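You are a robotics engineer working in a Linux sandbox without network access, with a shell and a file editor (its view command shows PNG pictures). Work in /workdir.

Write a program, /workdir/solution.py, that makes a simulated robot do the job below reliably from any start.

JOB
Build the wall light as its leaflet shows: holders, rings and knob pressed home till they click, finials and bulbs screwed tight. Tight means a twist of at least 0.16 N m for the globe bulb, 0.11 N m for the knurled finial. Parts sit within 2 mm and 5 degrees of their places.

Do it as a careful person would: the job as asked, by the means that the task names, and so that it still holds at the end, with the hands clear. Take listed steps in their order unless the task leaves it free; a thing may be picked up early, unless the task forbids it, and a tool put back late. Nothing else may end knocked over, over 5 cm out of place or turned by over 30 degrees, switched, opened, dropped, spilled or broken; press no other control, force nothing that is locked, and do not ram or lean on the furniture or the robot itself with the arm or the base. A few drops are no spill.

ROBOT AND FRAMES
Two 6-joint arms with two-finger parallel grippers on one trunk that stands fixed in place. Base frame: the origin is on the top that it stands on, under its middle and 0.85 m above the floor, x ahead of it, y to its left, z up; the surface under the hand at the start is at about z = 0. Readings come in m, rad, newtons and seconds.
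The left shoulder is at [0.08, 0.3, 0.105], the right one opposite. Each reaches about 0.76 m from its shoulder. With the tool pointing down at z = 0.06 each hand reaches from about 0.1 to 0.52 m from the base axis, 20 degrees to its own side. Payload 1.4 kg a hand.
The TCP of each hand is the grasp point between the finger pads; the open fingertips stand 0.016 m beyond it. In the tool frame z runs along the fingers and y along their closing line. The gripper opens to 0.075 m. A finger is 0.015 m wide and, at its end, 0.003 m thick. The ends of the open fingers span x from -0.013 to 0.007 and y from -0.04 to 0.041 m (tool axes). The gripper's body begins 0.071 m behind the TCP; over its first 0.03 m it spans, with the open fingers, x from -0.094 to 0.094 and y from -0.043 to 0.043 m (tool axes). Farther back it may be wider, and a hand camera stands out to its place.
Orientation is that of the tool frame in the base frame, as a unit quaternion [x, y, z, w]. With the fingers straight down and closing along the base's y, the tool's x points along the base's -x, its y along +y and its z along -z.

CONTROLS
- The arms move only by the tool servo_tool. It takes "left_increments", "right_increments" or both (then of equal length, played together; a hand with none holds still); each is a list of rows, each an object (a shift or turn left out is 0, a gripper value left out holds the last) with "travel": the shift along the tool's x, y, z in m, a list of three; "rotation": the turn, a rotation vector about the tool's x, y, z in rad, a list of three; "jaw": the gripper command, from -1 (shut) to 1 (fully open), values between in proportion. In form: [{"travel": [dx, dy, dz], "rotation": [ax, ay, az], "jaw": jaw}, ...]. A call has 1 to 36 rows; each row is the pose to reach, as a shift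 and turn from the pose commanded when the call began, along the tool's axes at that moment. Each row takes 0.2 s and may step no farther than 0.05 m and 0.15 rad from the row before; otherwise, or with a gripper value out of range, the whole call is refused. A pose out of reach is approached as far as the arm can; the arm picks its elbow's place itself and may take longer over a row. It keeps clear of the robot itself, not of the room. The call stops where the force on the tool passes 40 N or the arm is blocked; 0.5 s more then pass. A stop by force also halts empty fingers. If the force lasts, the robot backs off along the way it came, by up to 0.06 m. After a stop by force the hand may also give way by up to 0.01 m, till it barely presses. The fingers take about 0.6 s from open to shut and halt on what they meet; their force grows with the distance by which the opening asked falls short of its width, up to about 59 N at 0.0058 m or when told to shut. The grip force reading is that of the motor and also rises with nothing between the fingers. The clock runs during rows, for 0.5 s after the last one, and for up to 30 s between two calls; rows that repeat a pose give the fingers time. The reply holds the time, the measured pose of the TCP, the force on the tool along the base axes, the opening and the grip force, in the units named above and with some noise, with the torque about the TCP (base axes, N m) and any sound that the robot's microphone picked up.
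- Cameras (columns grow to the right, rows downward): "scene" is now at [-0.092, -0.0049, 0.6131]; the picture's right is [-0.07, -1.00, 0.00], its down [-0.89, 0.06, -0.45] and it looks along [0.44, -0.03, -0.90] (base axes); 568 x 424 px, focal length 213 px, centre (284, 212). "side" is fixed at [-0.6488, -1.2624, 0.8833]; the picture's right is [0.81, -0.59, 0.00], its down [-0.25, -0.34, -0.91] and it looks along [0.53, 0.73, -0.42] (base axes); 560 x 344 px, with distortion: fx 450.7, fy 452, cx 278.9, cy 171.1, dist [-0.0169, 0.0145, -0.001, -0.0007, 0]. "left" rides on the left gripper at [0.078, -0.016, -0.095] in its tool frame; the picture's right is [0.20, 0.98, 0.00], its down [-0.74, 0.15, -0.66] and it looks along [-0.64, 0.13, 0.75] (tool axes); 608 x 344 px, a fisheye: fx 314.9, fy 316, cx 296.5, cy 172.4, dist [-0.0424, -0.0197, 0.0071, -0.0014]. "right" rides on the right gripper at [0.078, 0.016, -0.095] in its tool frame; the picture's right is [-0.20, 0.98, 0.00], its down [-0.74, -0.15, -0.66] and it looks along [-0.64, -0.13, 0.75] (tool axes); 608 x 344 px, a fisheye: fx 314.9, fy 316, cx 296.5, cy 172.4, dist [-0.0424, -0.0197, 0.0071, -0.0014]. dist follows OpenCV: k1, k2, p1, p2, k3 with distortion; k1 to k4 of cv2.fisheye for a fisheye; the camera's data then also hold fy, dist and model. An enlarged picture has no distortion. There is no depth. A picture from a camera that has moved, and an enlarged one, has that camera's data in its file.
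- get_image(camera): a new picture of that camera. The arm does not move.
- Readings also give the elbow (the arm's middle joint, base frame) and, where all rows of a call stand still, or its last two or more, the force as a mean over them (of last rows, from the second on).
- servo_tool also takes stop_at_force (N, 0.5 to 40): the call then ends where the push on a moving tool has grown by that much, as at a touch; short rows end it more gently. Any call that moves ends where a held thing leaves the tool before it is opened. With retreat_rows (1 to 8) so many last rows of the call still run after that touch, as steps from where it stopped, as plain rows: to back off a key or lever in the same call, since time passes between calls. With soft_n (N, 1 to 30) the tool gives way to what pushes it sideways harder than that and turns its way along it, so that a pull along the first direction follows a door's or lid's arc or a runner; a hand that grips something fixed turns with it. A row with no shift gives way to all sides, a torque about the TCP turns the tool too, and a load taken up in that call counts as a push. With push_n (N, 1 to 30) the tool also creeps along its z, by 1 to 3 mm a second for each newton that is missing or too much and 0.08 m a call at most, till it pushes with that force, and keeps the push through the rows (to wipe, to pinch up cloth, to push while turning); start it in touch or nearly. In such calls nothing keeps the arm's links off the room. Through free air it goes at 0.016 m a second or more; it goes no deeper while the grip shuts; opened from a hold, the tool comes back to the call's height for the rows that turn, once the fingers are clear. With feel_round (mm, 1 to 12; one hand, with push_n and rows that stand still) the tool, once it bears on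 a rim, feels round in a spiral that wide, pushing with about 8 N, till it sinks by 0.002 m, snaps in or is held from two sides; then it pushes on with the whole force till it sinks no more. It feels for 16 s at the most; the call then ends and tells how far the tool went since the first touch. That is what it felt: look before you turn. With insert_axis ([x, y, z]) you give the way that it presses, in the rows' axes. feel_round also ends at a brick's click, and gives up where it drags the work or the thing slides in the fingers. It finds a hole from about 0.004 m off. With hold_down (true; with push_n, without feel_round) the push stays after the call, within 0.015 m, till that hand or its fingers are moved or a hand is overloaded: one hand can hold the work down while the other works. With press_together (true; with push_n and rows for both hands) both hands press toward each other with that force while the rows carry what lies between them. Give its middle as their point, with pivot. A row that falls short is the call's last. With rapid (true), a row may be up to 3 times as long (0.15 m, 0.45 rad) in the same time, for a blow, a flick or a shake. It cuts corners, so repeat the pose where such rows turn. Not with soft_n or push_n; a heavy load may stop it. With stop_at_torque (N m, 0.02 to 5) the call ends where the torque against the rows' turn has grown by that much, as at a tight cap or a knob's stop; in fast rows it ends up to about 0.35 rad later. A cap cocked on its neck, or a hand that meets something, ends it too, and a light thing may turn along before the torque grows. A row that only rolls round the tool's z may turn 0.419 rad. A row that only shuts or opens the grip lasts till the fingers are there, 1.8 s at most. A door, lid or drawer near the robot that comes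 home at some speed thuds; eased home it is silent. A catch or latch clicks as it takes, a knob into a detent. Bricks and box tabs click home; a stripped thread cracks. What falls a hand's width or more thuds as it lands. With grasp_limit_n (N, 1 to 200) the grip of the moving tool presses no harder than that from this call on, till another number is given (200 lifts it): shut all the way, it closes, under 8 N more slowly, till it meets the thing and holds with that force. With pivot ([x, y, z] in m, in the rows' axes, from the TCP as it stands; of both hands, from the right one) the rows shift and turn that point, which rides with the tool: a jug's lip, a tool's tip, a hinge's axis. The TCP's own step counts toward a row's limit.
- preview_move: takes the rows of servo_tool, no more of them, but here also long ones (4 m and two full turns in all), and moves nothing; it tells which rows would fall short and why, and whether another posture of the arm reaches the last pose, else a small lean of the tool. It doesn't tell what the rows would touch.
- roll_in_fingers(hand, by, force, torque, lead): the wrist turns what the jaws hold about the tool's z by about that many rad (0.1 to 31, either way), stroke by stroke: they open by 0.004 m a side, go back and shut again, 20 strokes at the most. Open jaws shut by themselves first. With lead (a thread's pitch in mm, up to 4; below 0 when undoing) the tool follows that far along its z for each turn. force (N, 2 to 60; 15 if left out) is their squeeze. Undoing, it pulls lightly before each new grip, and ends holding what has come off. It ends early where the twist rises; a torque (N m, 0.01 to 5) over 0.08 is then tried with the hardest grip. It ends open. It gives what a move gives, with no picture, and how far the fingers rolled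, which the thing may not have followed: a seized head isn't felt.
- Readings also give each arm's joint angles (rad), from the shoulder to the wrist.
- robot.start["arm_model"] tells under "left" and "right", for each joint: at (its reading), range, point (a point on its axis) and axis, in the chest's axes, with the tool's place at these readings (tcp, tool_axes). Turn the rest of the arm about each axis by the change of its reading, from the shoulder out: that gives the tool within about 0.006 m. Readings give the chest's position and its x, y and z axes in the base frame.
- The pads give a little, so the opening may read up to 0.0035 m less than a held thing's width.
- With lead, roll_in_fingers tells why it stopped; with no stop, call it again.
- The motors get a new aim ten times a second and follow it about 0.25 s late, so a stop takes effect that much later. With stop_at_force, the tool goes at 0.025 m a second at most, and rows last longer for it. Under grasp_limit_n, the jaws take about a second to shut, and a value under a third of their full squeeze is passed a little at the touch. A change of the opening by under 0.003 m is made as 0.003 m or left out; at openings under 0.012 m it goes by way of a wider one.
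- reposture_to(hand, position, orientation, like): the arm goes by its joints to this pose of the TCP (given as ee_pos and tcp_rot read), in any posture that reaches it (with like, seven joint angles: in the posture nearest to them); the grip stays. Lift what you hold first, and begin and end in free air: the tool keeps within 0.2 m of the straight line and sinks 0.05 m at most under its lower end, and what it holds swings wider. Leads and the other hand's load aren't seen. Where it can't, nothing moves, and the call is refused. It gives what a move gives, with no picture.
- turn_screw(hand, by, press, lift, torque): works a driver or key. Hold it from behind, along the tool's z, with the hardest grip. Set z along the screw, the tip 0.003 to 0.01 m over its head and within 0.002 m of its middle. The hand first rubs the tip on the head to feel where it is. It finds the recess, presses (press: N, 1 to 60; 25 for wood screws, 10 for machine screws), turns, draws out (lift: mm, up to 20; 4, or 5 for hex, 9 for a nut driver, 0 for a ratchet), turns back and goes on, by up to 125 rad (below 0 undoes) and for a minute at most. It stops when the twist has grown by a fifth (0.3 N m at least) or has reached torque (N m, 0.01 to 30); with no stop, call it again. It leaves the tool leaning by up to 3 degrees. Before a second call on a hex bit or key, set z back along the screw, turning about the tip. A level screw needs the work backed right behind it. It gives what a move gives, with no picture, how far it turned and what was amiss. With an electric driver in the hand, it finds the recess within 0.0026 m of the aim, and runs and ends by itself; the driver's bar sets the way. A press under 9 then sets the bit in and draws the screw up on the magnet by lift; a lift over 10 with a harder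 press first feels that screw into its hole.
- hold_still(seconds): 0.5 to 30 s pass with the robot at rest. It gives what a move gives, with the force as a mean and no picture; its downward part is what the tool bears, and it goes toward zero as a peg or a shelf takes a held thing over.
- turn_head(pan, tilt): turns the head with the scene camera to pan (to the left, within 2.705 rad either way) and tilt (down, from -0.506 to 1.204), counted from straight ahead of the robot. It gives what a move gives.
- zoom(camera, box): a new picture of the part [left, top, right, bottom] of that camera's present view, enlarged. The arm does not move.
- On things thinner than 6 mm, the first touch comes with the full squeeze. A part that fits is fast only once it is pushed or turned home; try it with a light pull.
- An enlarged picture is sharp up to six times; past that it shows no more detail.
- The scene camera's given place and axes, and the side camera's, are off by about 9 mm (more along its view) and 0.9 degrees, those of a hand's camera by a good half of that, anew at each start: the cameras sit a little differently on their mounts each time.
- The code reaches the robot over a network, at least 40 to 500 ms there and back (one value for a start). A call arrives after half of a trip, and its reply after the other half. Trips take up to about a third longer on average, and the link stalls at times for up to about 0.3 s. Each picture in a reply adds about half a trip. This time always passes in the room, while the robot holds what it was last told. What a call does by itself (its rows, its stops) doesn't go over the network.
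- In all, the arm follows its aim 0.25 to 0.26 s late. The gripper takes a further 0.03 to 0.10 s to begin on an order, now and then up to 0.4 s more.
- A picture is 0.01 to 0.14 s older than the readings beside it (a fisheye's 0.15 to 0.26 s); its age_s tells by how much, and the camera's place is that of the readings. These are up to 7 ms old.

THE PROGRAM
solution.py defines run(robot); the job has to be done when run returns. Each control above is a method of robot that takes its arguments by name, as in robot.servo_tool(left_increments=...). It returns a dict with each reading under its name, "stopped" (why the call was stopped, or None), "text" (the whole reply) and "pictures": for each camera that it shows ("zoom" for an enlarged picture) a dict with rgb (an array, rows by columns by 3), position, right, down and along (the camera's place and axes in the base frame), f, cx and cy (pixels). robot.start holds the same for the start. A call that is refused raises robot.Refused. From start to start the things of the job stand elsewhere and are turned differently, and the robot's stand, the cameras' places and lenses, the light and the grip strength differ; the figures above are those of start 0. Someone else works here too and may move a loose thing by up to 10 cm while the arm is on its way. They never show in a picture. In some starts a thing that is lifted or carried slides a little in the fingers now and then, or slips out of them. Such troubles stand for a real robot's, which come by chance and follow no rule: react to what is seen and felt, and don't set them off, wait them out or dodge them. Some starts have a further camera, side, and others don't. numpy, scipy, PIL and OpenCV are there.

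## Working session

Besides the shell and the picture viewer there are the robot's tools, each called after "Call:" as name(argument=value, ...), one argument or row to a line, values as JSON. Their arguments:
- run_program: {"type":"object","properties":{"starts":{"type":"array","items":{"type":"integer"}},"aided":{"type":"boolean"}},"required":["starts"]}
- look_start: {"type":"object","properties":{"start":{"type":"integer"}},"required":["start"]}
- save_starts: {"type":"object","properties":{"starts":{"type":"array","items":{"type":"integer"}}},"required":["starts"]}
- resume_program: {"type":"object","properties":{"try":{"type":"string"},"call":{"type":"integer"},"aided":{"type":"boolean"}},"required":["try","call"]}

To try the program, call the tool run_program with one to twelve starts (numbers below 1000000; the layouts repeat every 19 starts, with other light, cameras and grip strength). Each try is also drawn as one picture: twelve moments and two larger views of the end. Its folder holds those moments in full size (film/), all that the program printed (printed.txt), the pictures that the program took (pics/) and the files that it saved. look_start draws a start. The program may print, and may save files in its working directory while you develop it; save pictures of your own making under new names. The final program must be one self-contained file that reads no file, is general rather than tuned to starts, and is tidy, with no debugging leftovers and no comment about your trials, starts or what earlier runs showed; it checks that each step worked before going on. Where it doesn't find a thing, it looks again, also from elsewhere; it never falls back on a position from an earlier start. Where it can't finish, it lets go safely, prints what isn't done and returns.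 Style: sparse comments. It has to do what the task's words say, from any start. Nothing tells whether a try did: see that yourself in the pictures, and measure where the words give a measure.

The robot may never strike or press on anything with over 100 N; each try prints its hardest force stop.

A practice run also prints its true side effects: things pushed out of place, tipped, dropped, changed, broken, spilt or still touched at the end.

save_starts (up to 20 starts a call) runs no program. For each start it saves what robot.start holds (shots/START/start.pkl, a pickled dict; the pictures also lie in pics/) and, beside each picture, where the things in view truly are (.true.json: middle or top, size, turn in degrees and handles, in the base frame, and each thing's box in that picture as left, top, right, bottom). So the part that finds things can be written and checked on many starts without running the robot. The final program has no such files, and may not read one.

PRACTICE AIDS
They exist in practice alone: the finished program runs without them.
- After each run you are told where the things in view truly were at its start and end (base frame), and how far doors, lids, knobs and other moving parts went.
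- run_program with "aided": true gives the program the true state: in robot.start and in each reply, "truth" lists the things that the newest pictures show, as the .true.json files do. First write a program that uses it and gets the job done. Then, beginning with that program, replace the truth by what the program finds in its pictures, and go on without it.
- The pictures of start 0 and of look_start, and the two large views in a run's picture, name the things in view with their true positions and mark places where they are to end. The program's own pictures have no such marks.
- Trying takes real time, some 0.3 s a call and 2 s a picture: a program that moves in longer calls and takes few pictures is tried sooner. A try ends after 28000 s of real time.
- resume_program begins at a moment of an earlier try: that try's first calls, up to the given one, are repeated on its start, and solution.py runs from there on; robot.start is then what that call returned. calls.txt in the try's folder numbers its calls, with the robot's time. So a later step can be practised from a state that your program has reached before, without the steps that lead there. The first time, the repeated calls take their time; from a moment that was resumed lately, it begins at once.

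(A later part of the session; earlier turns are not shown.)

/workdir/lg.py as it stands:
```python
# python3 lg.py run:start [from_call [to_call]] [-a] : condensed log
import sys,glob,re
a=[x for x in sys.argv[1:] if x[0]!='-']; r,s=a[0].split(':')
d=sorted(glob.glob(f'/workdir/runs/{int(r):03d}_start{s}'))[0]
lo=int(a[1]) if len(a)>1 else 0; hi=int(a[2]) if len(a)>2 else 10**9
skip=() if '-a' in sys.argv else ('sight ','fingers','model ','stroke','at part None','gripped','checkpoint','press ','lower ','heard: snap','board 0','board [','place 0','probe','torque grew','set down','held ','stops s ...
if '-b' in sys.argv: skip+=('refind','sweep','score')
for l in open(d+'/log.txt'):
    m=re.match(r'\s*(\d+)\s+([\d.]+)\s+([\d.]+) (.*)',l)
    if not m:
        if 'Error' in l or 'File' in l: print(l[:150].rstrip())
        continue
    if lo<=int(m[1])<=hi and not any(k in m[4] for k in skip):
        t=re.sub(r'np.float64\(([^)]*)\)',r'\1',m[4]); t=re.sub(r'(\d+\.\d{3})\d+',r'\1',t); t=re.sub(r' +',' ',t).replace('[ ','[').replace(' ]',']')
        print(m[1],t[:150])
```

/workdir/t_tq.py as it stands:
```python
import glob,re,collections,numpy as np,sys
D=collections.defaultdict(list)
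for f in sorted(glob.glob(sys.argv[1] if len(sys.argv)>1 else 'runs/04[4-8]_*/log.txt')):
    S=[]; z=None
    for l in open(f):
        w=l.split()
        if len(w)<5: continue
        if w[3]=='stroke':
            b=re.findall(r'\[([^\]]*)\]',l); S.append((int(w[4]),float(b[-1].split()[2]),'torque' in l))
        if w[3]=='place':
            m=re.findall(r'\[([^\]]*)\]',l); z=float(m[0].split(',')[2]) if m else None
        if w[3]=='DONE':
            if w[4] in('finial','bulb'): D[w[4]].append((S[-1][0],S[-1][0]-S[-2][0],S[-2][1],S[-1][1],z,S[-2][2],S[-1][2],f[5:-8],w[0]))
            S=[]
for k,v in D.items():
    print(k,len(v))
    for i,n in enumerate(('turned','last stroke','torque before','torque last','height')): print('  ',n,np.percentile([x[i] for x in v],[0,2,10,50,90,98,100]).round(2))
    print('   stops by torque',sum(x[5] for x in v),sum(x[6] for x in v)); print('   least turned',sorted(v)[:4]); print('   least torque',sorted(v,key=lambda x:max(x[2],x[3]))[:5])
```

```bash
cd /workdir && grep -h twist runs/050_*/log.txt | head -80; python3 t_tq.py 'runs/050_*/log.txt' | tail -70
```

```text
 441  907.8  79.5 twist 0.154 -0.05
 444  913.5  79.6 twist 0.187 -0.06
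 530 1162.7  85.6 twist 0.154 -0.11
 533 1166.2  85.6 twist 0.187 0.02
 829 1813.7 126.4 twist 0.22399999999999998 -0.16
 832 1818.0 126.4 twist 0.272 0.02
 906 1984.0 139.6 twist 0.22399999999999998 -0.25
 909 1987.2 139.6 twist 0.272 -0.17
 990 2158.4 146.2 twist 0.22399999999999998 -0.22
 993 2161.8 146.3 twist 0.272 -0.18
 445  883.3  63.3 twist 0.154 -0.04
 450  892.8  63.4 twist 0.187 -0.01
 598 1229.5  73.6 twist 0.154 -0.05
 601 1233.7  73.7 twist 0.187 0.0
 877 1818.6 109.7 twist 0.22399999999999998 -0.12
 880 1824.1 109.7 twist 0.272 -0.04
 928 1947.4 113.2 twist 0.22399999999999998 -0.29
 931 1954.6 113.2 twist 0.272 -0.06
1024 2137.5 115.8 twist 0.272 -0.02
 464 1090.2  74.7 twist 0.154 -0.07
 467 1096.8  74.7 twist 0.187 -0.08
 587 1425.1  85.2 twist 0.154 -0.03
 592 1434.4  85.2 twist 0.187 -0.03
 900 2247.6 119.9 twist 0.22399999999999998 -0.16
 903 2253.2 119.9 twist 0.272 -0.06
 950 2396.5 122.7 twist 0.22399999999999998 -0.2
 953 2402.3 122.7 twist 0.272 -0.22
1008 2564.9 126.5 twist 0.22399999999999998 -0.26
1011 2569.6 126.5 twist 0.272 -0.03
 375  742.7  53.6 twist 0.154 -0.06
 380  749.2  53.7 twist 0.187 -0.02
 541 1093.4  59.0 twist 0.154 -0.1
 544 1099.0  59.0 twist 0.187 -0.05
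 831 1679.9  93.8 twist 0.22399999999999998 -0.26
 834 1684.0  93.8 twist 0.272 -0.02
 915 1858.9  97.3 twist 0.22399999999999998 -0.3
 918 1862.3  97.3 twist 0.272 -0.17
 997 2049.8 101.9 twist 0.22399999999999998 -0.08
1002 2059.8 101.9 twist 0.272 -0.03
 333  749.7  57.4 twist 0.154 -0.06
 338  758.4  57.4 twist 0.187 -0.04
 415 1001.2  60.1 twist 0.154 -0.05
 420 1011.2  60.1 twist 0.187 -0.05
 723 1658.2  93.1 twist 0.22399999999999998 -0.29
 728 1668.1  93.2 twist 0.272 0.0
 802 1863.8 106.8 twist 0.22399999999999998 -0.27
 805 1867.4 106.8 twist 0.272 0.05
 897 2080.6 117.3 twist 0.22399999999999998 -0.18
 900 2086.8 117.3 twist 0.272 -0.14
 455  952.0  67.7 twist 0.154 -0.08
 458  958.2  67.7 twist 0.187 -0.05
 672 1415.6  78.3 twist 0.154 -0.05
 675 1420.9  78.3 twist 0.187 0.01
 946 2039.9 108.6 twist 0.22399999999999998 -0.18
 949 2043.7 108.7 twist 0.272 -0.02
1028 2241.5 121.2 twist 0.22399999999999998 -0.02
1031 2245.1 121.2 twist 0.272 0.03
1128 2456.3 130.1 twist 0.22399999999999998 -0.18
1131 2461.2 130.2 twist 0.272 -0.12
 335  752.1  60.3 twist 0.154 -0.08
 338  756.8  60.3 twist 0.187 -0.02
 487 1128.4  83.3 twist 0.154 -0.16
 490 1132.1  83.3 twist 0.187 -0.01
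 773 1739.1 116.6 twist 0.22399999999999998 -0.18
 776 1743.1 116.6 twist 0.272 0.0
 845 1906.9 119.8 twist 0.22399999999999998 -0.23
 850 1916.8 119.8 twist 0.272 -0.21
 968 2176.3 128.1 twist 0.22399999999999998 -0.23
 971 2180.4 128.1 twist 0.272 0.23
 355  796.4  66.4 twist 0.154 -0.02
 358  803.0  66.4 twist 0.187 -0.01
 533 1185.8  77.2 twist 0.154 -0.03
 536 1191.8  77.2 twist 0.187 -0.03
 829 1865.9 111.4 twist 0.22399999999999998 -0.15
 832 1870.2 111.4 twist 0.272 0.0
 891 2042.3 116.0 twist 0.22399999999999998 -0.21
 894 2046.1 116.0 twist 0.272 0.07
 966 2214.9 120.1 twist 0.22399999999999998 -0.18
 969 2219.9 120.1 twist 0.272 -0.1
 397  903.0  62.4 twist 0.154 -0.19
finial 24
   turned [2159.   2159.   2162.2  2169.5  2174.7  2182.08 2183.  ]
   last stroke [2.   2.   2.3  4.   7.   8.08 9.  ]
   torque before [-0.1  -0.09 -0.06 -0.02  0.04  0.05  0.05]
   torque last [-0.1  -0.08 -0.05 -0.02  0.02  0.03  0.04]
   height [-1.87 -1.75 -1.56 -0.67  0.08  0.63  0.66]
   stops by torque 24 24
   least turned [(2159, 3, -0.04, 0.02, 0.09, True, True, '050_start125', '385'), (2159, 3, 0.0, 0.0, -1.0, True, True, '050_start128', '343'), (2161, 7, -0.02, 0.0, 0.66, True, True, '050_start135', '363'), (2165, 3, -0.06, -0.03, -0.99, True, True, '050_start122', '606')]
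   least torque [(2165, 6, -0.04, -0.05, -1.5, True, True, '050_start122', '455'), (2171, 9, -0.06, -0.04, -0.56, True, True, '050_start149', '348'), (2169, 6, -0.1, -0.03, -0.71, True, True, '050_start114', '449'), (2165, 3, -0.06, -0.03, -0.99, True, True, '050_start122', '606'), (2169, 3, -0.03, -0.05, -1.6, True, True, '050_start150', '661')]
bulb 36
   turned [1055.  1059.9 1071.5 1076.5 1083.  1085.2 1088. ]
   last stroke [2.  2.7 3.  3.  7.5 9.  9. ]
   torque before [-0.16 -0.15 -0.13 -0.05  0.06  0.31  0.37]
   torque last [-0.26 -0.18 -0.1  -0.04  0.06  0.2   0.35]
   height [-0.24 -0.16 -0.    0.3   0.84  1.15  1.56]
   stops by torque 35 36
   least turned [(1055, 3, -0.03, -0.1, 0.13, True, True, '050_start150', '952'), (1062, 3, -0.07, -0.06, 0.21, True, True, '050_start150', '1006'), (1068, 4, 0.06, -0.07, 0.1, True, True, '050_start128', '855'), (1071, 3, -0.05, -0.07, 0.64, True, True, '050_start125', '1007')]
   least torque [(1074, 3, -0.14, -0.26, 0.28, True, True, '050_start125', '923'), (1075, 3, -0.12, -0.15, 0.83, True, True, '050_start149', '685'), (1078, 8, -0.09, -0.09, 0.01, True, True, '050_start148', '820'), (1077, 7, -0.07, -0.07, 0.94, True, True, '050_start126', '905'), (1072, 3, -0.07, -0.08, 0.52, True, True, '050_start135', '974')]
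```

```bash
cd /workdir && cat src/i_job.py src/j_run.py
```

```text
# ---------------------------------------------------------------- assembly

# a part's places on the board, the heights of its foot there and as it enters, and the lean in degrees to spare
Step = collections.namedtuple('Step', 'kind places height entry fixing lean')
Step.rise = property(lambda step: step.entry - step.height + 0.014)
STEPS = [Step(HOLDER, SEATS, 0.0222, SEAT_TOP, 'press', 18), Step(PLATE, SEATS[1:2], 0.028, 0.0598, None, 24),
         Step(FINIAL, STUDS, PLATE_TOP, STUD_TOP, 'screw', 12), Step(ROSETTE, SEATS, PLATE_TOP, HOLDER_TOP, None, 24),
         Step(SHADE, SEATS, 0.056, HOLDER_TOP, None, 24), Step(RING, SEATS, 0.059, HOLDER_TOP, 'press', 24),
         Step(BULB, SEATS, 0.055, HOLDER_TOP, 'screw', 42), Step(KNOB, [SHAFT], 0.0225, SHAFT_TOP, 'press', 18)]
Thread = collections.namedtuple('Thread', 'pitch turns torque squeeze')
THREADS = {FINIAL: Thread(0.001, 6, 0.11, 60), BULB: Thread(0.003, 3, 0.16, 30)}
PROBES = [(0, 0)] + [(r * math.cos(a), r * math.sin(a)) for r, n in ((0.001, 5), (0.002, 9)) for a in np.arange(n) * 2 * math.pi / n]
TURN = 2 * math.pi
# how far a part has sunk once it is surely over its rim
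CHAMFER, SINKS = 0.0017, {RING: 0.006, BULB: 0.0045, KNOB: 0.0075}


def swung(T, about, angle):
    return pose(p=about[:3, 3]) @ spin(angle) @ pose(p=-about[:3, 3]) @ T


class Job(Handler):
    """Fits the parts to the board."""

    def sight_board(self, arm, at, least=0.36, cover=None):
        """The fit of the board round one of its points, or of the holders through the held plate's holes.
        Its level is where that point lies for this arm."""
        bench, plate = self.bench, arm.held and arm.held.kind is PLATE
        middle = apply(arm.tool, 0.02 * EX) if plate else apply(bench.board, (*at, 0.04))
        view = self.view_from_hand(arm, middle, 0.1 if plate else 0.085)
        if arm.held:
            cover = [(SHEET if plate else arm.held.kind.outside, inv(arm.eye) @ arm.hold)]
        elif cover:
            cover = [(cover.kind.outside, inv(view.T) @ cover.T)]
        for doubt in (1, 8) if least > 0.3 else (1,):
            spread = np.diag(vec(0.001 * doubt, 0.001 * doubt, 0.0005, 0.002, 0.002, 0.008 * doubt))
            fit = find(view, MOUTHS if plate else bench.assembly(), bench.board, spread, cover, 1000 * doubt)
            log('board', fit and round(fit.quality, 2), fit and fit.count, fit and untwist(inv(bench.board) @ fit.T) * 1e3)
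            if fit and fit.quality > least:
                board = levelled(fit.T)
                fit.level = pose(p=apply(fit.T, (*at, 0.05)) - apply(board, (*at, 0.05))) @ board
                bench.move_board(levelled(fit.level))
                return fit
        return None

    def aim(self, arm, at):
        """Sights the board; where the held part hides it, first from one side."""
        fit, home, tool = self.sight_board(arm, at), arm.q, arm.tool
        for side in (0.07, -0.07) * (fit is None):
            q = arm.solve(shift(z=0.015) @ tool @ shift(y=side))
            fit = q is not None and self.travel(arm, q, rest=2) and self.sight_board(arm, at)
            if fit and self.travel(arm, home, rest=2):
                return (self.sight_board(arm, at, 0.1) or fit).level
        return fit.level if fit else None

    def foot(self, arm, target):
        """Where the held part's foot is, from target."""
        return apply(arm.tool, arm.hold[:3, 3]) - target[:3, 3]

    def hover(self, arm, T):
        """Brings the held part to T; False where it is lost or the arm can't get there."""
        if arm.glide(self.tool_for(arm, T), pace=0.006) and not arm.empty:
            arm.refused.append(arm.q)
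            return False
        arm.settle(self.tool_for(arm, T), 0.0005, arm.hold[:3, 3], tries=3)
        return self.holding(arm)

    def line_up(self, arm, step, at, board):
        """Measures the plate and the holders once more, from just over them."""
        near = self.hover(arm, board @ shift(*at, step.entry + 0.004))
        fit = near and self.sight_held(arm) and self.sight_board(arm, at)
        return fit.level if fit else board

    def enter(self, arm, step, target, size):
        """Feels the held part in over its rim, at places up to size aside; gives the place where it went in, or None."""
        entry, push = step.entry - step.height, 4 if step.fixing == 'press' else 0
        inside = entry - SINKS.get(step.kind, CHAMFER)
        for x, y in (p for p in PROBES if norm(p) < size):
            at = lambda z: shift(x, y, entry + z) @ target
            if not self.hover(arm, at(0.003)):
                break
            before = self.foot(arm, target)  # dev
            arm.glide(self.tool_for(arm, at(-0.007)), pace=0.004, free=False, rest=2, forces=[-push * EZ])
            off = self.foot(arm, target)
            log('probe', before * 1e3, off * 1e3, round(entry * 1e3, 1), arm.force)
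            found, height = shift(*off[:2] / 2 * (step.kind is not HOLDER)) @ target, off[2]
            if inside < height < entry - CHAMFER and not arm.empty:
                height = self.wiggle(arm, found, (entry - 0.007, inside - 0.006), 0.0015, 2)
            if not self.holding(arm):
                break
            if height < inside or (push and arm.clicked):
                return found
        if arm.held:
            arm.glide(self.tool_for(arm, at(0.014)))
        return None

    def press(self, arm, step, target):
        """Presses the held part home, harder and harder till it clicks."""
        arm.grip(60)
        for force in (6, 12, 18, 24, 29, 33, 37, 41, 45):
            if arm.clicked or arm.empty or (force > 33 and arm.force[2] > 29):
                break
            if arm.glide(self.tool_for(arm, target), forces=[-force * EZ], free=False, rest=2) == 'out of reach':
                arm.refused.append(arm.q)
                break
            log('press', force, self.foot(arm, target) * 1e3, arm.force, arm.opening)
        arm.let_up()
        return arm.clicked

    def wiggle(self, arm, target, heights, size, turns):
        """Moves the held part between two heights in small circles; the plate swivels as well."""
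        poses, first = [], self.rng.uniform(0, 5 * TURN)
        for share in np.linspace(0, 1, 8 * turns + 1)[1:]:
            radius, angle = size * math.sin(math.pi * share) ** 0.5, first + share * turns * TURN
            aside = shift(*radius * heading(angle)[:2], np.interp(share, (0, 1), heights))
            poses.append(self.tool_for(arm, aside @ target @ spin(12 * radius * math.sin(1.6 * angle))))
        arm.glide(*poses, pace=0.002, turn=0.012, free=False)
        log('wiggle', np.array(heights) * 1e3, self.foot(arm, target) * 1e3, arm.force)
        return self.foot(arm, target)[2]

    def rattle(self, arm, target, heights, force):
        """Moves the plate down the holders, pushing it to all sides in turn, so that its skirt finds the box."""
        poses, first = [self.tool_for(arm, shift(z=z) @ target) for z in np.linspace(*heights, 19)], self.rng.uniform(0, TURN)
        arm.glide(*poses, forces=[force * heading(first + 2.4 * k) for k in range(18)], pace=0.005, free=False)
        log('wiggle', np.array(heights) * 1e3, self.foot(arm, target) * 1e3, arm.force)
        return self.foot(arm, target)[2]

    def draw_off(self, arm, step, target):
        self.wiggle(arm, target, (self.foot(arm, target)[2], step.entry - step.height + 0.002), 0.001, 2)
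        arm.glide(self.tool_for(arm, shift(z=step.rise) @ target))

    def lower(self, arm, step, target, size):
        """Wiggles the held part down till it rests; where it sticks, it is drawn off again. Gives its place, or None."""
        entry, plate = step.entry - step.height, step.kind is PLATE
        if not self.hover(arm, shift(z=entry + 0.003) @ target):
            return None
        log('hover', untwist(inv(nearest_like(step.kind, arm.tool @ arm.hold, target)) @ arm.tool @ arm.hold) * 1e3)
        steps = [BOX_TOP - step.height + 0.003] if plate else np.linspace(entry - 0.005, -0.003, round(entry / 0.009) + 1)[1:-1]
        levels = [entry + 0.001, entry - 0.005, *steps, -0.003]
        for k, (high, low) in enumerate(zip(levels, levels[1:])):
            for factor in (1, 1.5, 0.7, 1.2):
                if plate and low < 0:
                    height = self.rattle(arm, target, (high, low), 3.8 * max(1, factor))
                else:
                    height = self.wiggle(arm, target, (high, low), (0.001 if k else size) * factor, 2 if k else 4)
                if not self.holding(arm):
                    return None
                if height < low + (0.0065 if k else 0.003):
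                    break
                high = height + 0.0015
            else:
                self.draw_off(arm, step, target)
                return None
        arm.glide(arm.tool, free=False)
        return target

    def sweep(self, arm, tool, target, gap):
        """How far the hand can turn from tool round the upright through target: forward (clockwise) and back."""
        space, ends = self.bench.space(arm, [arm.held]), []
        for step in (-0.1, 0.1):
            angle, last = 0.0, arm.solve(tool, 0.0)
            while last is not None:
                q, top = (arm.solve(shift(z=z) @ swung(tool, target, angle + step), 0.05) for z in (-0.003, 0.009))
                if q is None or top is None or abs(q - last).max() > 0.35 or space.hand_gap(arm, q, gap) < self.least:
                    break
                angle, last = angle + step, q
            ends.append(angle)
        return ends

    def swing(self, arm, tool, target, angles, heights, **options):
        """Turns the hand between two angles, the part between two heights; gives the stop and the angle reached."""
        shares = np.linspace(0, 1, 2 + int(abs(angles[1] - angles[0]) / 0.2))[1:]
        stopped = arm.glide(*(swung(shift(z=np.interp(s, (0, 1), heights)) @ tool, target, np.interp(s, (0, 1), angles))
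                              for s in shares), free=arm.gap > 0, **options)
        middle = sum(angles) / 2
        return stopped, middle + wrap(rotvec(arm.tool[:3, :3] @ tool[:3, :3].T)[2] - middle)

    def screw(self, arm, step, target):
        """Turns the held part in, stroke by stroke; True where it came tight after its thread's turns."""
        thing, thread, tool = arm.held, THREADS[step.kind], self.tool_for(arm, target)
        height = lambda more=0.0: thread.pitch * max(0, thread.turns - (thing.turned + more) / TURN)
        gap, angle, snug, fresh, done = step.kind.width + 0.01, 0.0, False, thing.turned == 0, False
        low, high = self.sweep(arm, tool, target, gap)
        log('sweep', low, high)
        arm.glide(shift(z=height() - 0.003) @ tool, free=False, pace=0.004)
        while thing.turned < (thread.turns + 2) * TURN and high - low > 0.25:
            if angle - low < min(0.4, (high - low) / 2):
                arm.open(gap)
                stopped, angle = self.swing(arm, tool, target, (angle, high), [height()] * 2, turn=0.28, rapid=True)
                high = angle - 0.1 if stopped else high
                if abs(self.foot(arm, target)[2] - height()) > 0.003:
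                    arm.settle(swung(shift(z=height()) @ tool, target, angle), 0.002, tries=2)
            arm.grip(thread.squeeze if snug or thing.turned > 1.5 * TURN else step.kind.squeeze)
            if arm.empty:
                return False
            end = max(low, angle - 0.35) if snug else low
            stopped, reached = self.swing(arm, tool, target, (angle, end), (height() - 0.002, height(angle - end) - 0.002),
                                          turn=0.02 if snug else 0.14, stop_at_torque=thread.torque * (1.7 if snug else 1.4))
            thing.turned, angle = thing.turned + max(angle - reached, 0.05), reached
            log('stroke', round(thing.turned / RAD), snug, (stopped or '')[:50], (self.foot(arm, target) - height() * EZ) * 1e3, arm.torque, arm.opening)
            tight = 'torque' in (stopped or '') or arm.torque[2] > thread.torque + 0.09
            done, snug, low = tight and snug, tight, angle + 0.1 if stopped and not tight else low
            if done or (fresh and high - low < 0.7 and thing.turned > 1):
                break
        arm.open(gap)
        self.swing(arm, tool, target, (angle, 0.0), [height()] * 2)
        return done and thing.turned > 0.8 * thread.turns * TURN

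    def insert(self, arm, step, at):
        """Sets the held part into its place; gives that place as the arm sees it, or None."""
        place, arm.held.turned = shift(*at, step.height), 0.0
        for size in (0.0012, 0.0021, 0.0015):
            if not self.carry(arm, self.bench.board @ place, step.rise):
                arm.refused += [arm.q] if arm.held else []
                break
            board = self.aim(arm, at)
            if step.kind is PLATE and board is not None:
                board, size = self.line_up(arm, step, at, board), size - 0.0005
            if not self.holding(arm):
                break
            if board is None:
                self.park(arm)
                self.bench.track_board()
                continue
            arm.clicked = False
            target = (self.enter if step.fixing else self.lower)(arm, step, board @ place, size)
            if target is not None or not arm.held:
                return target
        if arm.held:
            self.set_down(arm, self.resorts(arm))
        return None

    def sight_place(self, step, at, arm, thing):
        """A part's pose in the frame of its place; None where it is not seen there."""
        board = self.sight_board(arm, at, cover=thing)
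        if board is None:
            return None
        place, reach = shift(*at, step.height), step.entry - step.height
        board.view.cov, (side, tilt) = np.zeros((6, 6)), (3e-4, 0.03) if step.kind is HOLDER else (5e-4, 0.01)
        fit = find(board.view, step.kind.outside, board.T @ shift(z=min(reach, 0.01) / 2) @ place,
                   np.diag((side, side, 0.004, tilt, tilt, 1e-4)), [(self.bench.assembly(), board.C)], 1000)
        off = inv(board.T @ place) @ fit.T if fit and fit.quality > 0.35 else None
        log('place', fit and round(fit.quality, 2), fit and fit.count, off is not None and (untwist(off) * 1e3, apply(off, step.kind.height * EZ)[:2] * 1e3))
        if off is None or not -0.005 < off[2, 3] < reach:
            return None
        thing.T, thing.askew = self.bench.board @ shift(z=off[2, 3]) @ place, False
        return off

    def straighten(self, arm, step, at):
        """Sets the held holder upright in its seat, where it stays as it is left."""
        for _ in range(4):
            off, place = self.sight_place(step, at, arm, arm.held), self.bench.board @ shift(*at, step.height)
            top = EZ if off is None else apply(off, HOLDER.height * EZ)
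            if not 0.0006 < norm(top[:2]) < 0.005:
                break
            arm.glide(place @ pose(between(unit(top), EZ)) @ inv(place) @ arm.tool, free=False, rest=2)
            log('straighten', arm.force, arm.torque)

    def seen_seated(self, step, at, arm, thing):
        """Looks for a part in its place, if need be from a second viewpoint; one that is not there counts as fallen."""
        sight = lambda: self.sight_place(step, at, arm, thing) is not None
        home = arm.q
        if sight() or (self.stand_over(arm, thing.centre, 0.2, thing) and sight() and self.travel(arm, home)):
            return True
        self.lose(thing, fell=True)
        return False

    def seated(self, step, at):
        """A loose part that has got into its place, if there is one."""
        p = apply(self.bench.board, (*at, 0))
        return next((t for t in self.bench.loose(step.kind) if t.upright and norm((t.T[:3, 3] - p)[:2]) < 0.005
                     and step.height - 0.005 < t.T[2, 3] < step.entry), None)

    def retake(self, thing, step, at):
        """Takes a seated part where it sits; one that is not to be fixed is drawn off and set in anew."""
        plan = self.handiest(thing, thing.T, 0.01 if step.fixing else step.rise)
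        log('retake', plan.arm.name, thing.centre * 1e3)
        arm, plan.arm.clicked = plan.arm, False
        if not self.take(plan, functools.partial(self.seen_seated, step, at)):
            return arm, None
        target = pose(self.bench.board[:3, :3], (*thing.T[:2, 3], step.height))
        if step.fixing:
            return arm, target
        self.draw_off(arm, step, target)
        return arm, self.insert(arm, step, at) if self.holding(arm) else None

    def fit(self, step, at):
        """Fits one part; after a mishap it takes the part anew, where it sits or wherever it has got to."""
        bench, place, tries, felt = self.bench, shift(*at, step.height), 0, False
        self.lost, self.search = None, None
        self.forget_refusals()
        refusals = lambda: sum(len(arm.refused) for arm in self.arms)
        while tries < 20:
            things, before = self.locate(step.kind, apply(bench.board, (*at, 0))), refusals()
            seated = self.seated(step, at)
            if seated:
                arm, target = self.retake(seated, step, at)
            else:
                arm, felt = self.advance(things, bench.board @ place, step.rise, step.lean), False
                target = arm and self.insert(arm, step, at)
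            if target is not None:
                thing = arm.held
                try:
                    felt = not step.fixing or getattr(self, step.fixing)(arm, step, target) or felt
                    if felt and step.kind is HOLDER:
                        self.straighten(arm, step, at)
                finally:
                    self.release(arm, step.rise)
                play = 0.0035 if felt else 0.0016 if seated and step.fixing == 'press' else 0
                if self.seen_seated(step, at, arm, thing) and abs(thing.T[2, 3] - step.height) < play:
                    thing.place, thing.T = place, bench.board @ place
                    log('DONE', step.kind.name, at, felt)
                    return
                log('FAILED', step.kind.name, at, felt)
            tries += 3 if target is not None else 0.3 if refusals() > before else 1
        raise Trouble(f'the {step.kind.name} will not go home')

    def persist(self, step, at):
        """Fits one part; where that fails, it clears the hands, takes stock and tries once more."""
        try:
            self.fit(step, at)
        except Exception as reason:
            print(f'Second attempt at the {step.kind.name}: {reason}')
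            log('SECOND', traceback.format_exc())
            self.clear_hands()
            self.bench.things = [t for t in self.bench.things if t.fitted or t.likely]
            self.bench.track_board()
            self.fit(step, at)

    def build(self):
        self.survey()
        for step in STEPS:
            for at in step.places:
                self.persist(step, at)

    def clear_hands(self):
        for arm in self.arms:
            with contextlib.suppress(Trouble, self.robot.Refused):
                if self.holding(arm):
                    self.set_down(arm, self.resorts(arm))
                self.park(arm)

    def undone(self):
        fitted = [t.kind for t in self.bench.things if t.fitted]
        return [f'{s.kind.count - fitted.count(s.kind)} x {s.kind.name}' for s in STEPS if fitted.count(s.kind) < s.kind.count]


def run(robot):
    cv2.setNumThreads(1)
    job = Job(robot)
    try:
        job.build()
    except Exception as reason:
        print(f'Stopped: {reason}')
    job.clear_hands()
    undone = job.undone()
    print(f'Not fitted: {", ".join(undone)}' if undone else 'The wall light is built.')
```

```bash
cd /workdir && python3 lg.py 50:122 1000 1040; ls runs/050_start122 | head -30; cat runs/050_start122/printed.txt
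```

```text
1024 twist 0.272 -0.02
1027 release 0.058 0.057 [0. 0. 0.]
1029 DONE bulb (0.08, 0.013) True
1029 plan knob left direct cost 0.72 [167.53 579.83 8.34] lean 0 0.18 0.038 0.54 0.038 [289.77 333.57 32.] 0.001
1031 refind knob [0.94] [-1.96 -0.73 0.7] [-0. -0.01 1.] True
calls.txt
ck_bulb0.pkl
ck_bulb1.pkl
ck_bulb2.pkl
ck_finial0.pkl
ck_finial1.pkl
ck_holder0.pkl
ck_holder1.pkl
ck_holder2.pkl
ck_knob0.pkl
ck_plate0.pkl
ck_ring0.pkl
ck_ring1.pkl
ck_ring2.pkl
ck_rosette0.pkl
ck_rosette1.pkl
ck_rosette2.pkl
ck_shade0.pkl
ck_shade1.pkl
ck_shade2.pkl
ck_survey.pkl
film
film.png
log.txt
pics
printed.txt
solution.py
view000.pkl
view001.pkl
view002.pkl
left: []
```

View /workdir/runs/050_start150/film.png

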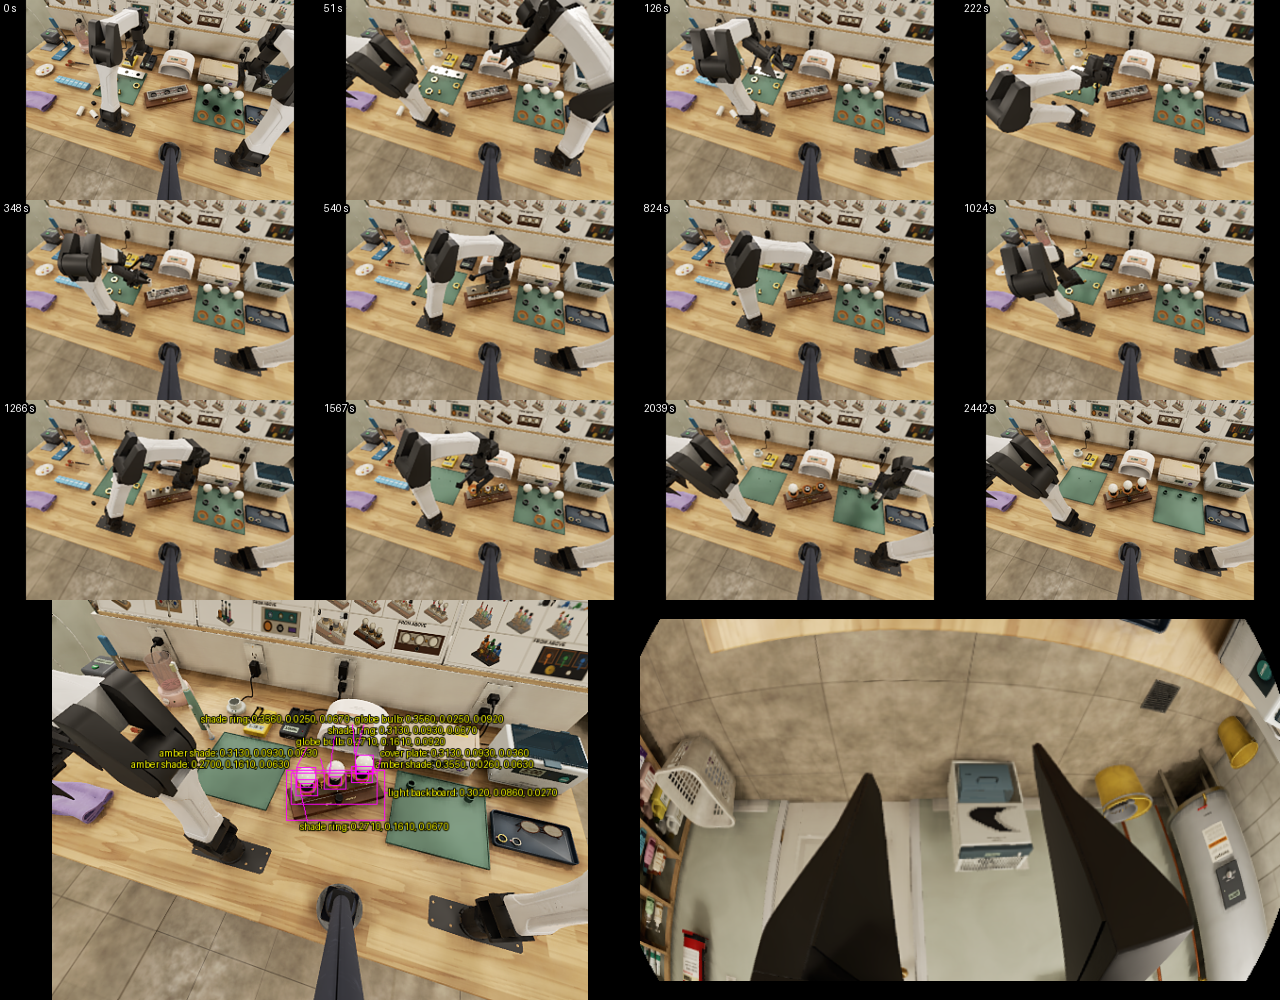

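```bash
cd /workdir && grep -n " board " runs/050_start150/log.txt | awk '{print}' | cut -c1-150 | head -120
```

```text
35:  67  155.8  17.0 board [0.32 0.09 0.  ] [[ 1.   -0.    0.   -0.  ]
75: 111  246.2  41.4 board 0.72 585 [ 1.07  0.26  0.19 -1.58 -1.11 -0.57]
82: 124  266.8  41.7 board 0.7 486 [-0.44  0.12 -0.05 -2.38  0.2   0.77]
85: 126  268.7  42.0 board 0.69 486 [ 0.59  0.19  0.39 -2.16 -1.59  1.59]
88: 129  272.2  42.4 board 0.71 492 [-0.37 -0.27  0.48 -2.25 -0.83 -0.94]
119: 193  376.3  56.0 board 0.83 594 [-0.65  0.   -0.25 -4.42  4.35  2.4 ]
125: 204  394.3  56.3 board 0.74 459 [ 0.48 -0.53 -0.15 -2.44  3.05 -3.1 ]
128: 206  396.3  56.6 board 0.74 457 [ 0.16 -0.07 -0.11 -1.6   1.67  0.38]
131: 208  398.2  57.0 board 0.75 460 [-0.14 -0.02 -0.09 -1.64  1.61  0.05]
134: 211  401.7  57.3 board 0.76 557 [-0.92 -0.56  0.01 -5.3   4.78 -0.76]
160: 255  486.6  69.0 board 0.79 456 [-0.14  0.7  -0.27 -2.73  9.21  2.82]
166: 267  506.9  69.3 board 0.71 340 [-0.44  0.19 -0.2  -2.02  7.79 -0.88]
169: 269  508.8  69.6 board 0.73 352 [ 0.22 -0.3  -0.15 -1.69  7.73 -0.24]
172: 272  512.3  70.0 board 0.81 451 [-1.36 -0.38 -0.28 -3.34  9.36  0.49]
181: 286  537.5  71.0 board 0.79 112 [ 0.39 -0.64  0.4   0.18 -0.59 -2.53]
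183: 290  541.2  71.6 board 0.8 187 [-0.51  0.67 -0.09 -0.17  1.39  2.76]
189: 304  602.1  71.9 board 0.69 406 [ 0.32 -0.29  0.49 -1.21 -0.02 -0.63]
206: 337  657.1  76.3 board 0.7 404 [ 0.34 -0.57  0.86 -0.97  2.9  -3.71]
243: 459  939.9  77.7 board 0.69 419 [-0.82 -0.05  1.6  -0.33  1.45  3.53]
283: 538 1077.1  95.5 board 0.62 387 [-0.49  0.55  0.62 -0.51  8.32  0.4 ]
320: 661 1364.8  96.8 board 0.62 389 [-0.27  0.04  0.86 -0.86  3.57  2.5 ]
329: 673 1384.3  98.8 board 0.65 376 [ 0.78 -0.27  0.57  2.16  3.85 -2.51]
336: 685 1422.0  99.2 board 0.65 508 [-1.22  0.21  1.33  2.01  3.19  2.23]
345: 697 1441.4 101.2 board 0.64 561 [ 0.23  0.89  0.23  5.32  1.   -1.89]
352: 710 1480.9 101.6 board 0.63 666 [-0.15 -0.53  0.94  0.14  3.5   1.54]
361: 720 1501.0 103.4 board 0.63 444 [ 0.03  0.01 -0.57 -2.47  3.94 -3.45]
368: 733 1540.5 103.9 board 0.62 475 [-0.33 -0.2  -0.77 -3.69  3.4   1.63]
377: 747 1563.7 106.8 board 0.61 368 [ 0.36  0.08  0.9  -0.5   1.22  5.28]
383: 757 1594.7 107.2 board 0.6 445 [-0.34 -0.55  0.66  1.31  3.56 -1.57]
392: 771 1620.9 109.6 board 0.65 622 [-1.47  0.    0.54  0.54  3.9  -3.56]
398: 782 1654.0 110.1 board 0.67 776 [-0.16 -0.23  0.07 -0.    5.07  0.15]
407: 793 1674.9 111.7 board 0.56 353 [ 0.36 -0.51 -0.02 -2.88  1.75 -0.14]
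413: 804 1709.2 112.2 board 0.64 408 [ 0.51  0.22  0.51  0.22  1.15 -0.5 ]
422: 821 1749.4 117.8 board 0.65 345 [-0.66  0.23  0.27 -4.38  0.94  3.18]
430: 833 1771.1 118.3 board 0.62 399 [-0.85 -0.23  0.86 -2.28  4.01  1.97]
439: 845 1798.2 123.3 board 0.64 629 [ 0.56 -0.11  0.24 -0.25  0.26 -3.72]
447: 860 1828.9 123.9 board 0.65 727 [-1.26 -0.51  0.39  0.83  2.01  1.69]
456: 872 1853.5 128.8 board 0.63 398 [ 2.07 -0.29 -0.67 -1.58 -7.04 -3.75]
463: 885 1877.9 129.4 board 0.67 551 [-0.5   0.01  0.25  1.25  4.44 -1.09]
472: 897 1899.2 131.2 board 0.63 499 [-0.98  0.79  0.31  0.02  1.71  5.36]
490: 952 2027.1 132.2 board 0.13 86 [-1.51 -2.25 -0.68 -0.81  1.1  -5.09]
491: 952 2027.1 133.1 board 0.57 381 [-2.72 -5.05  0.3   0.77  1.48 35.35]
500: 962 2048.2 135.0 board 0.66 822 [ 0.12 -0.28  0.65 -5.85  2.03 -0.64]
517:1006 2158.9 135.9 board 0.69 783 [ 0.39 -0.12  0.67 -6.78  0.64 -0.7 ]
535:1043 2233.2 143.4 board 0.65 417 [0.76 1.4  0.32 1.02 2.69 2.1 ]
551:1083 2346.6 144.3 board 0.55 299 [ 0.9  -0.31  0.73  0.28  0.29  0.14]
562:1099 2390.9 152.9 board 0.54 310 [-0.82  1.43  0.75  3.85 -1.33  3.55]
572:1113 2425.9 153.5 board 0.57 349 [ 0.22 -1.21  1.01  2.19 -1.86 -1.22]
574:1115 2429.4 154.1 board 0.64 534 [ 0.52 -0.66  0.91 -0.89 -1.89 -3.61]
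```

```bash
cd /workdir && sed -n 468,520p runs/050_start150/log.txt | cut -c1-220
```

```text
 887 1884.1 130.2 refind bulb [np.float64(0.92)] [ 1.23 -0.93 -1.25] [-0.  0.  1.] True
 892 1890.8 130.3 at part None [-0.75 -0.48  1.15] [-0.3  1.1  1.6]
 893 1893.1 130.3 gripped 0.0465 14.0 [-0.36 -0.33 -0.79]
 896 1899.2 130.8 held bulb 0.93 [-1.54 -0.24 -1.55 -9.62 -6.42  5.57] 0.93 [-1.53 -0.24 -1.56 -9.69 -6.56  5.61]
 897 1899.2 131.2 board 0.63 499 [-0.98  0.79  0.31  0.02  1.71  5.36]
 901 1906.9 131.3 probe [ 0.07  0.   21.75] [ 0.49 -0.47  8.98] 18.2 [2.5 5.7 3.2]
 901 1906.9 131.3 sweep -1.2 0.9999999999999999
 904 1912.9 131.3 stroke 68 False  [ 0.5  -0.36 -0.16] [-0.26  0.01  0.09] 0.0465
 910 1927.9 131.4 stroke 194 False  [-1.15 -4.21 -7.73] [ 0.3  -0.04  0.04] 0.0458
 916 1942.4 131.4 stroke 320 False  [ 0.33 -1.69 -5.97] [0.1  0.06 0.1 ] 0.0462
 922 1956.9 131.5 stroke 446 False  [-10.01  -2.91  -5.87] [0.32 0.13 0.06] 0.0462
 928 1971.7 131.5 stroke 572 False  [-9.02 -2.98 -9.05] [0.41 0.11 0.1 ] 0.0458
 932 1983.0 131.6 stroke 698 False  [-9.06 -2.53 -0.54] [0.29 0.07 0.11] 0.0469
 936 1994.9 131.7 stroke 824 False  [-11.71  -2.37  -2.56] [0.7  0.2  0.12] 0.0465
 940 2005.2 131.7 stroke 949 False  [-10.57  -1.98  -0.85] [0.57 0.02 0.1 ] 0.0465
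 944 2016.9 131.8 twist 0.22399999999999998 -0.24
 944 2016.9 131.8    * servo_tool stopped in row 15 (right hand): the torque grew by the amount asked; the commanded pose is now the measured one ['stopped in row 15 (right hand): the torque grew by the amount asked; the
 945 2017.8 131.8 stroke 1052 False stopped in row 15 (right hand): the torque grew by [-12.65  -3.09  -2.39] [-0.06  0.04 -0.03] 0.0465
 947 2020.9 131.8 twist 0.272 -0.16
 947 2020.9 131.8    * servo_tool stopped in row 5 (right hand): the torque grew by the amount asked; the commanded pose is now the measured one ['stopped in row 5 (right hand): the torque grew by the amount asked; the c
 948 2021.8 131.8 stroke 1055 True stopped in row 5 (right hand): the torque grew by  [-12.83  -3.03  -2.16] [ 0.06  0.03 -0.1 ] 0.0465
 950 2025.2 131.8 release 0.058 0.0577 [0. 0. 0.]
 952 2027.1 132.2 board 0.13 86 [-1.51 -2.25 -0.68 -0.81  1.1  -5.09]
 952 2027.1 133.1 board 0.57 381 [-2.72 -5.05  0.3   0.77  1.48 35.35]
 952 2027.1 133.2 place 0.87 122 (array([ 0.05, -0.02,  0.13,  0.27,  1.09, -0.  ]), array([ 0.13, -0.04]))
 952 2027.1 133.2 DONE bulb (-0.08, 0.013) True
 952 2027.1 133.3 == checkpoint bulb0 call 952
 952 2027.1 133.6 plan bulb right direct cost 0.95 [ 401.51 -290.79   56.56] lean 30 0.22 0.064 0.20 0.064 [320.99  94.   105.  ] 0.001
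 954 2034.5 133.9 refind bulb [np.float64(0.91)] [ 1.14 -1.62  0.29] [-0.    0.01  1.  ] True
 957 2039.1 133.9 at part None [-0.3  -0.02 -0.78] [-1.3  0.   1.3]
 958 2041.9 133.9 gripped 0.0465 15.7 [ 0.43 -0.65 -1.7 ]
 961 2048.2 134.4 held bulb 0.89 [ -0.26  -0.11  -0.86 -24.46  -7.22  14.06] 0.89 [ -0.25  -0.11  -0.88 -24.61  -7.48  14.15]
 962 2048.2 135.0 board 0.66 822 [ 0.12 -0.28  0.65 -5.85  2.03 -0.64]
 967 2056.7 135.0 probe [-0.35 -1.71 18.75] [0.68 0.53 8.9 ] 18.2 [2.5 3.5 2.3]
 967 2056.7 135.0 sweep -1.3 1.4000000000000001
 970 2063.8 135.0 stroke 74 False  [ 1.09 -1.21 -1.15] [-0.18  0.05  0.1 ] 0.0465
 974 2076.4 135.1 stroke 228 False  [ 3.35 -2.02 -1.14] [-0.06 -0.02  0.08] 0.0465
 978 2089.5 135.1 stroke 383 False  [ 2.52 -1.56 -2.66] [-0.04  0.01  0.07] 0.0465
 982 2102.6 135.2 stroke 537 False  [ 0.36 -1.47 -0.99] [-0.01 -0.03  0.1 ] 0.0465
 986 2114.1 135.2 stroke 692 False  [-0.27 -1.21 -1.64] [-0.2   0.07  0.08] 0.0469
 990 2127.5 135.3 stroke 846 False  [ 0.28 -1.21 -0.36] [-0.01  0.    0.04] 0.0465
 994 2139.4 135.3 stroke 1000 False  [ 0.08 -1.16 -0.81] [-0.29  0.06  0.09] 0.0465
 998 2149.2 135.4 twist 0.22399999999999998 -0.23
 998 2149.2 135.4    * servo_tool stopped in row 9 (right hand): the torque grew by the amount asked; the commanded pose is now the measured one ['stopped in row 9 (right hand): the torque grew by the amount asked; the c
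 999 2150.1 135.4 stroke 1059 False stopped in row 9 (right hand): the torque grew by  [ 0.65 -1.32  0.93] [ 0.01  0.1  -0.07] 0.0465
1001 2153.5 135.4 twist 0.272 -0.03
1001 2153.5 135.4    * servo_tool stopped in row 5 (right hand): the torque grew by the amount asked; the commanded pose is now the measured one ['stopped in row 5 (right hand): the torque grew by the amount asked; the c
1002 2154.4 135.4 stroke 1062 True stopped in row 5 (right hand): the torque grew by  [ 0.19 -1.15  0.88] [ 0.13 -0.01 -0.06] 0.0465
1004 2157.2 135.4 release 0.058 0.0577 [0. 0. 0.]
1006 2158.9 135.9 board 0.69 783 [ 0.39 -0.12  0.67 -6.78  0.64 -0.7 ]
1006 2158.9 136.0 place 0.9 122 (array([-0.11, -0.13,  0.21,  1.07,  1.15,  0.  ]), array([-0.03, -0.21]))
1006 2158.9 136.0 DONE bulb (0.0, 0.013) True
1006 2158.9 136.0 == checkpoint bulb1 call 1006
```

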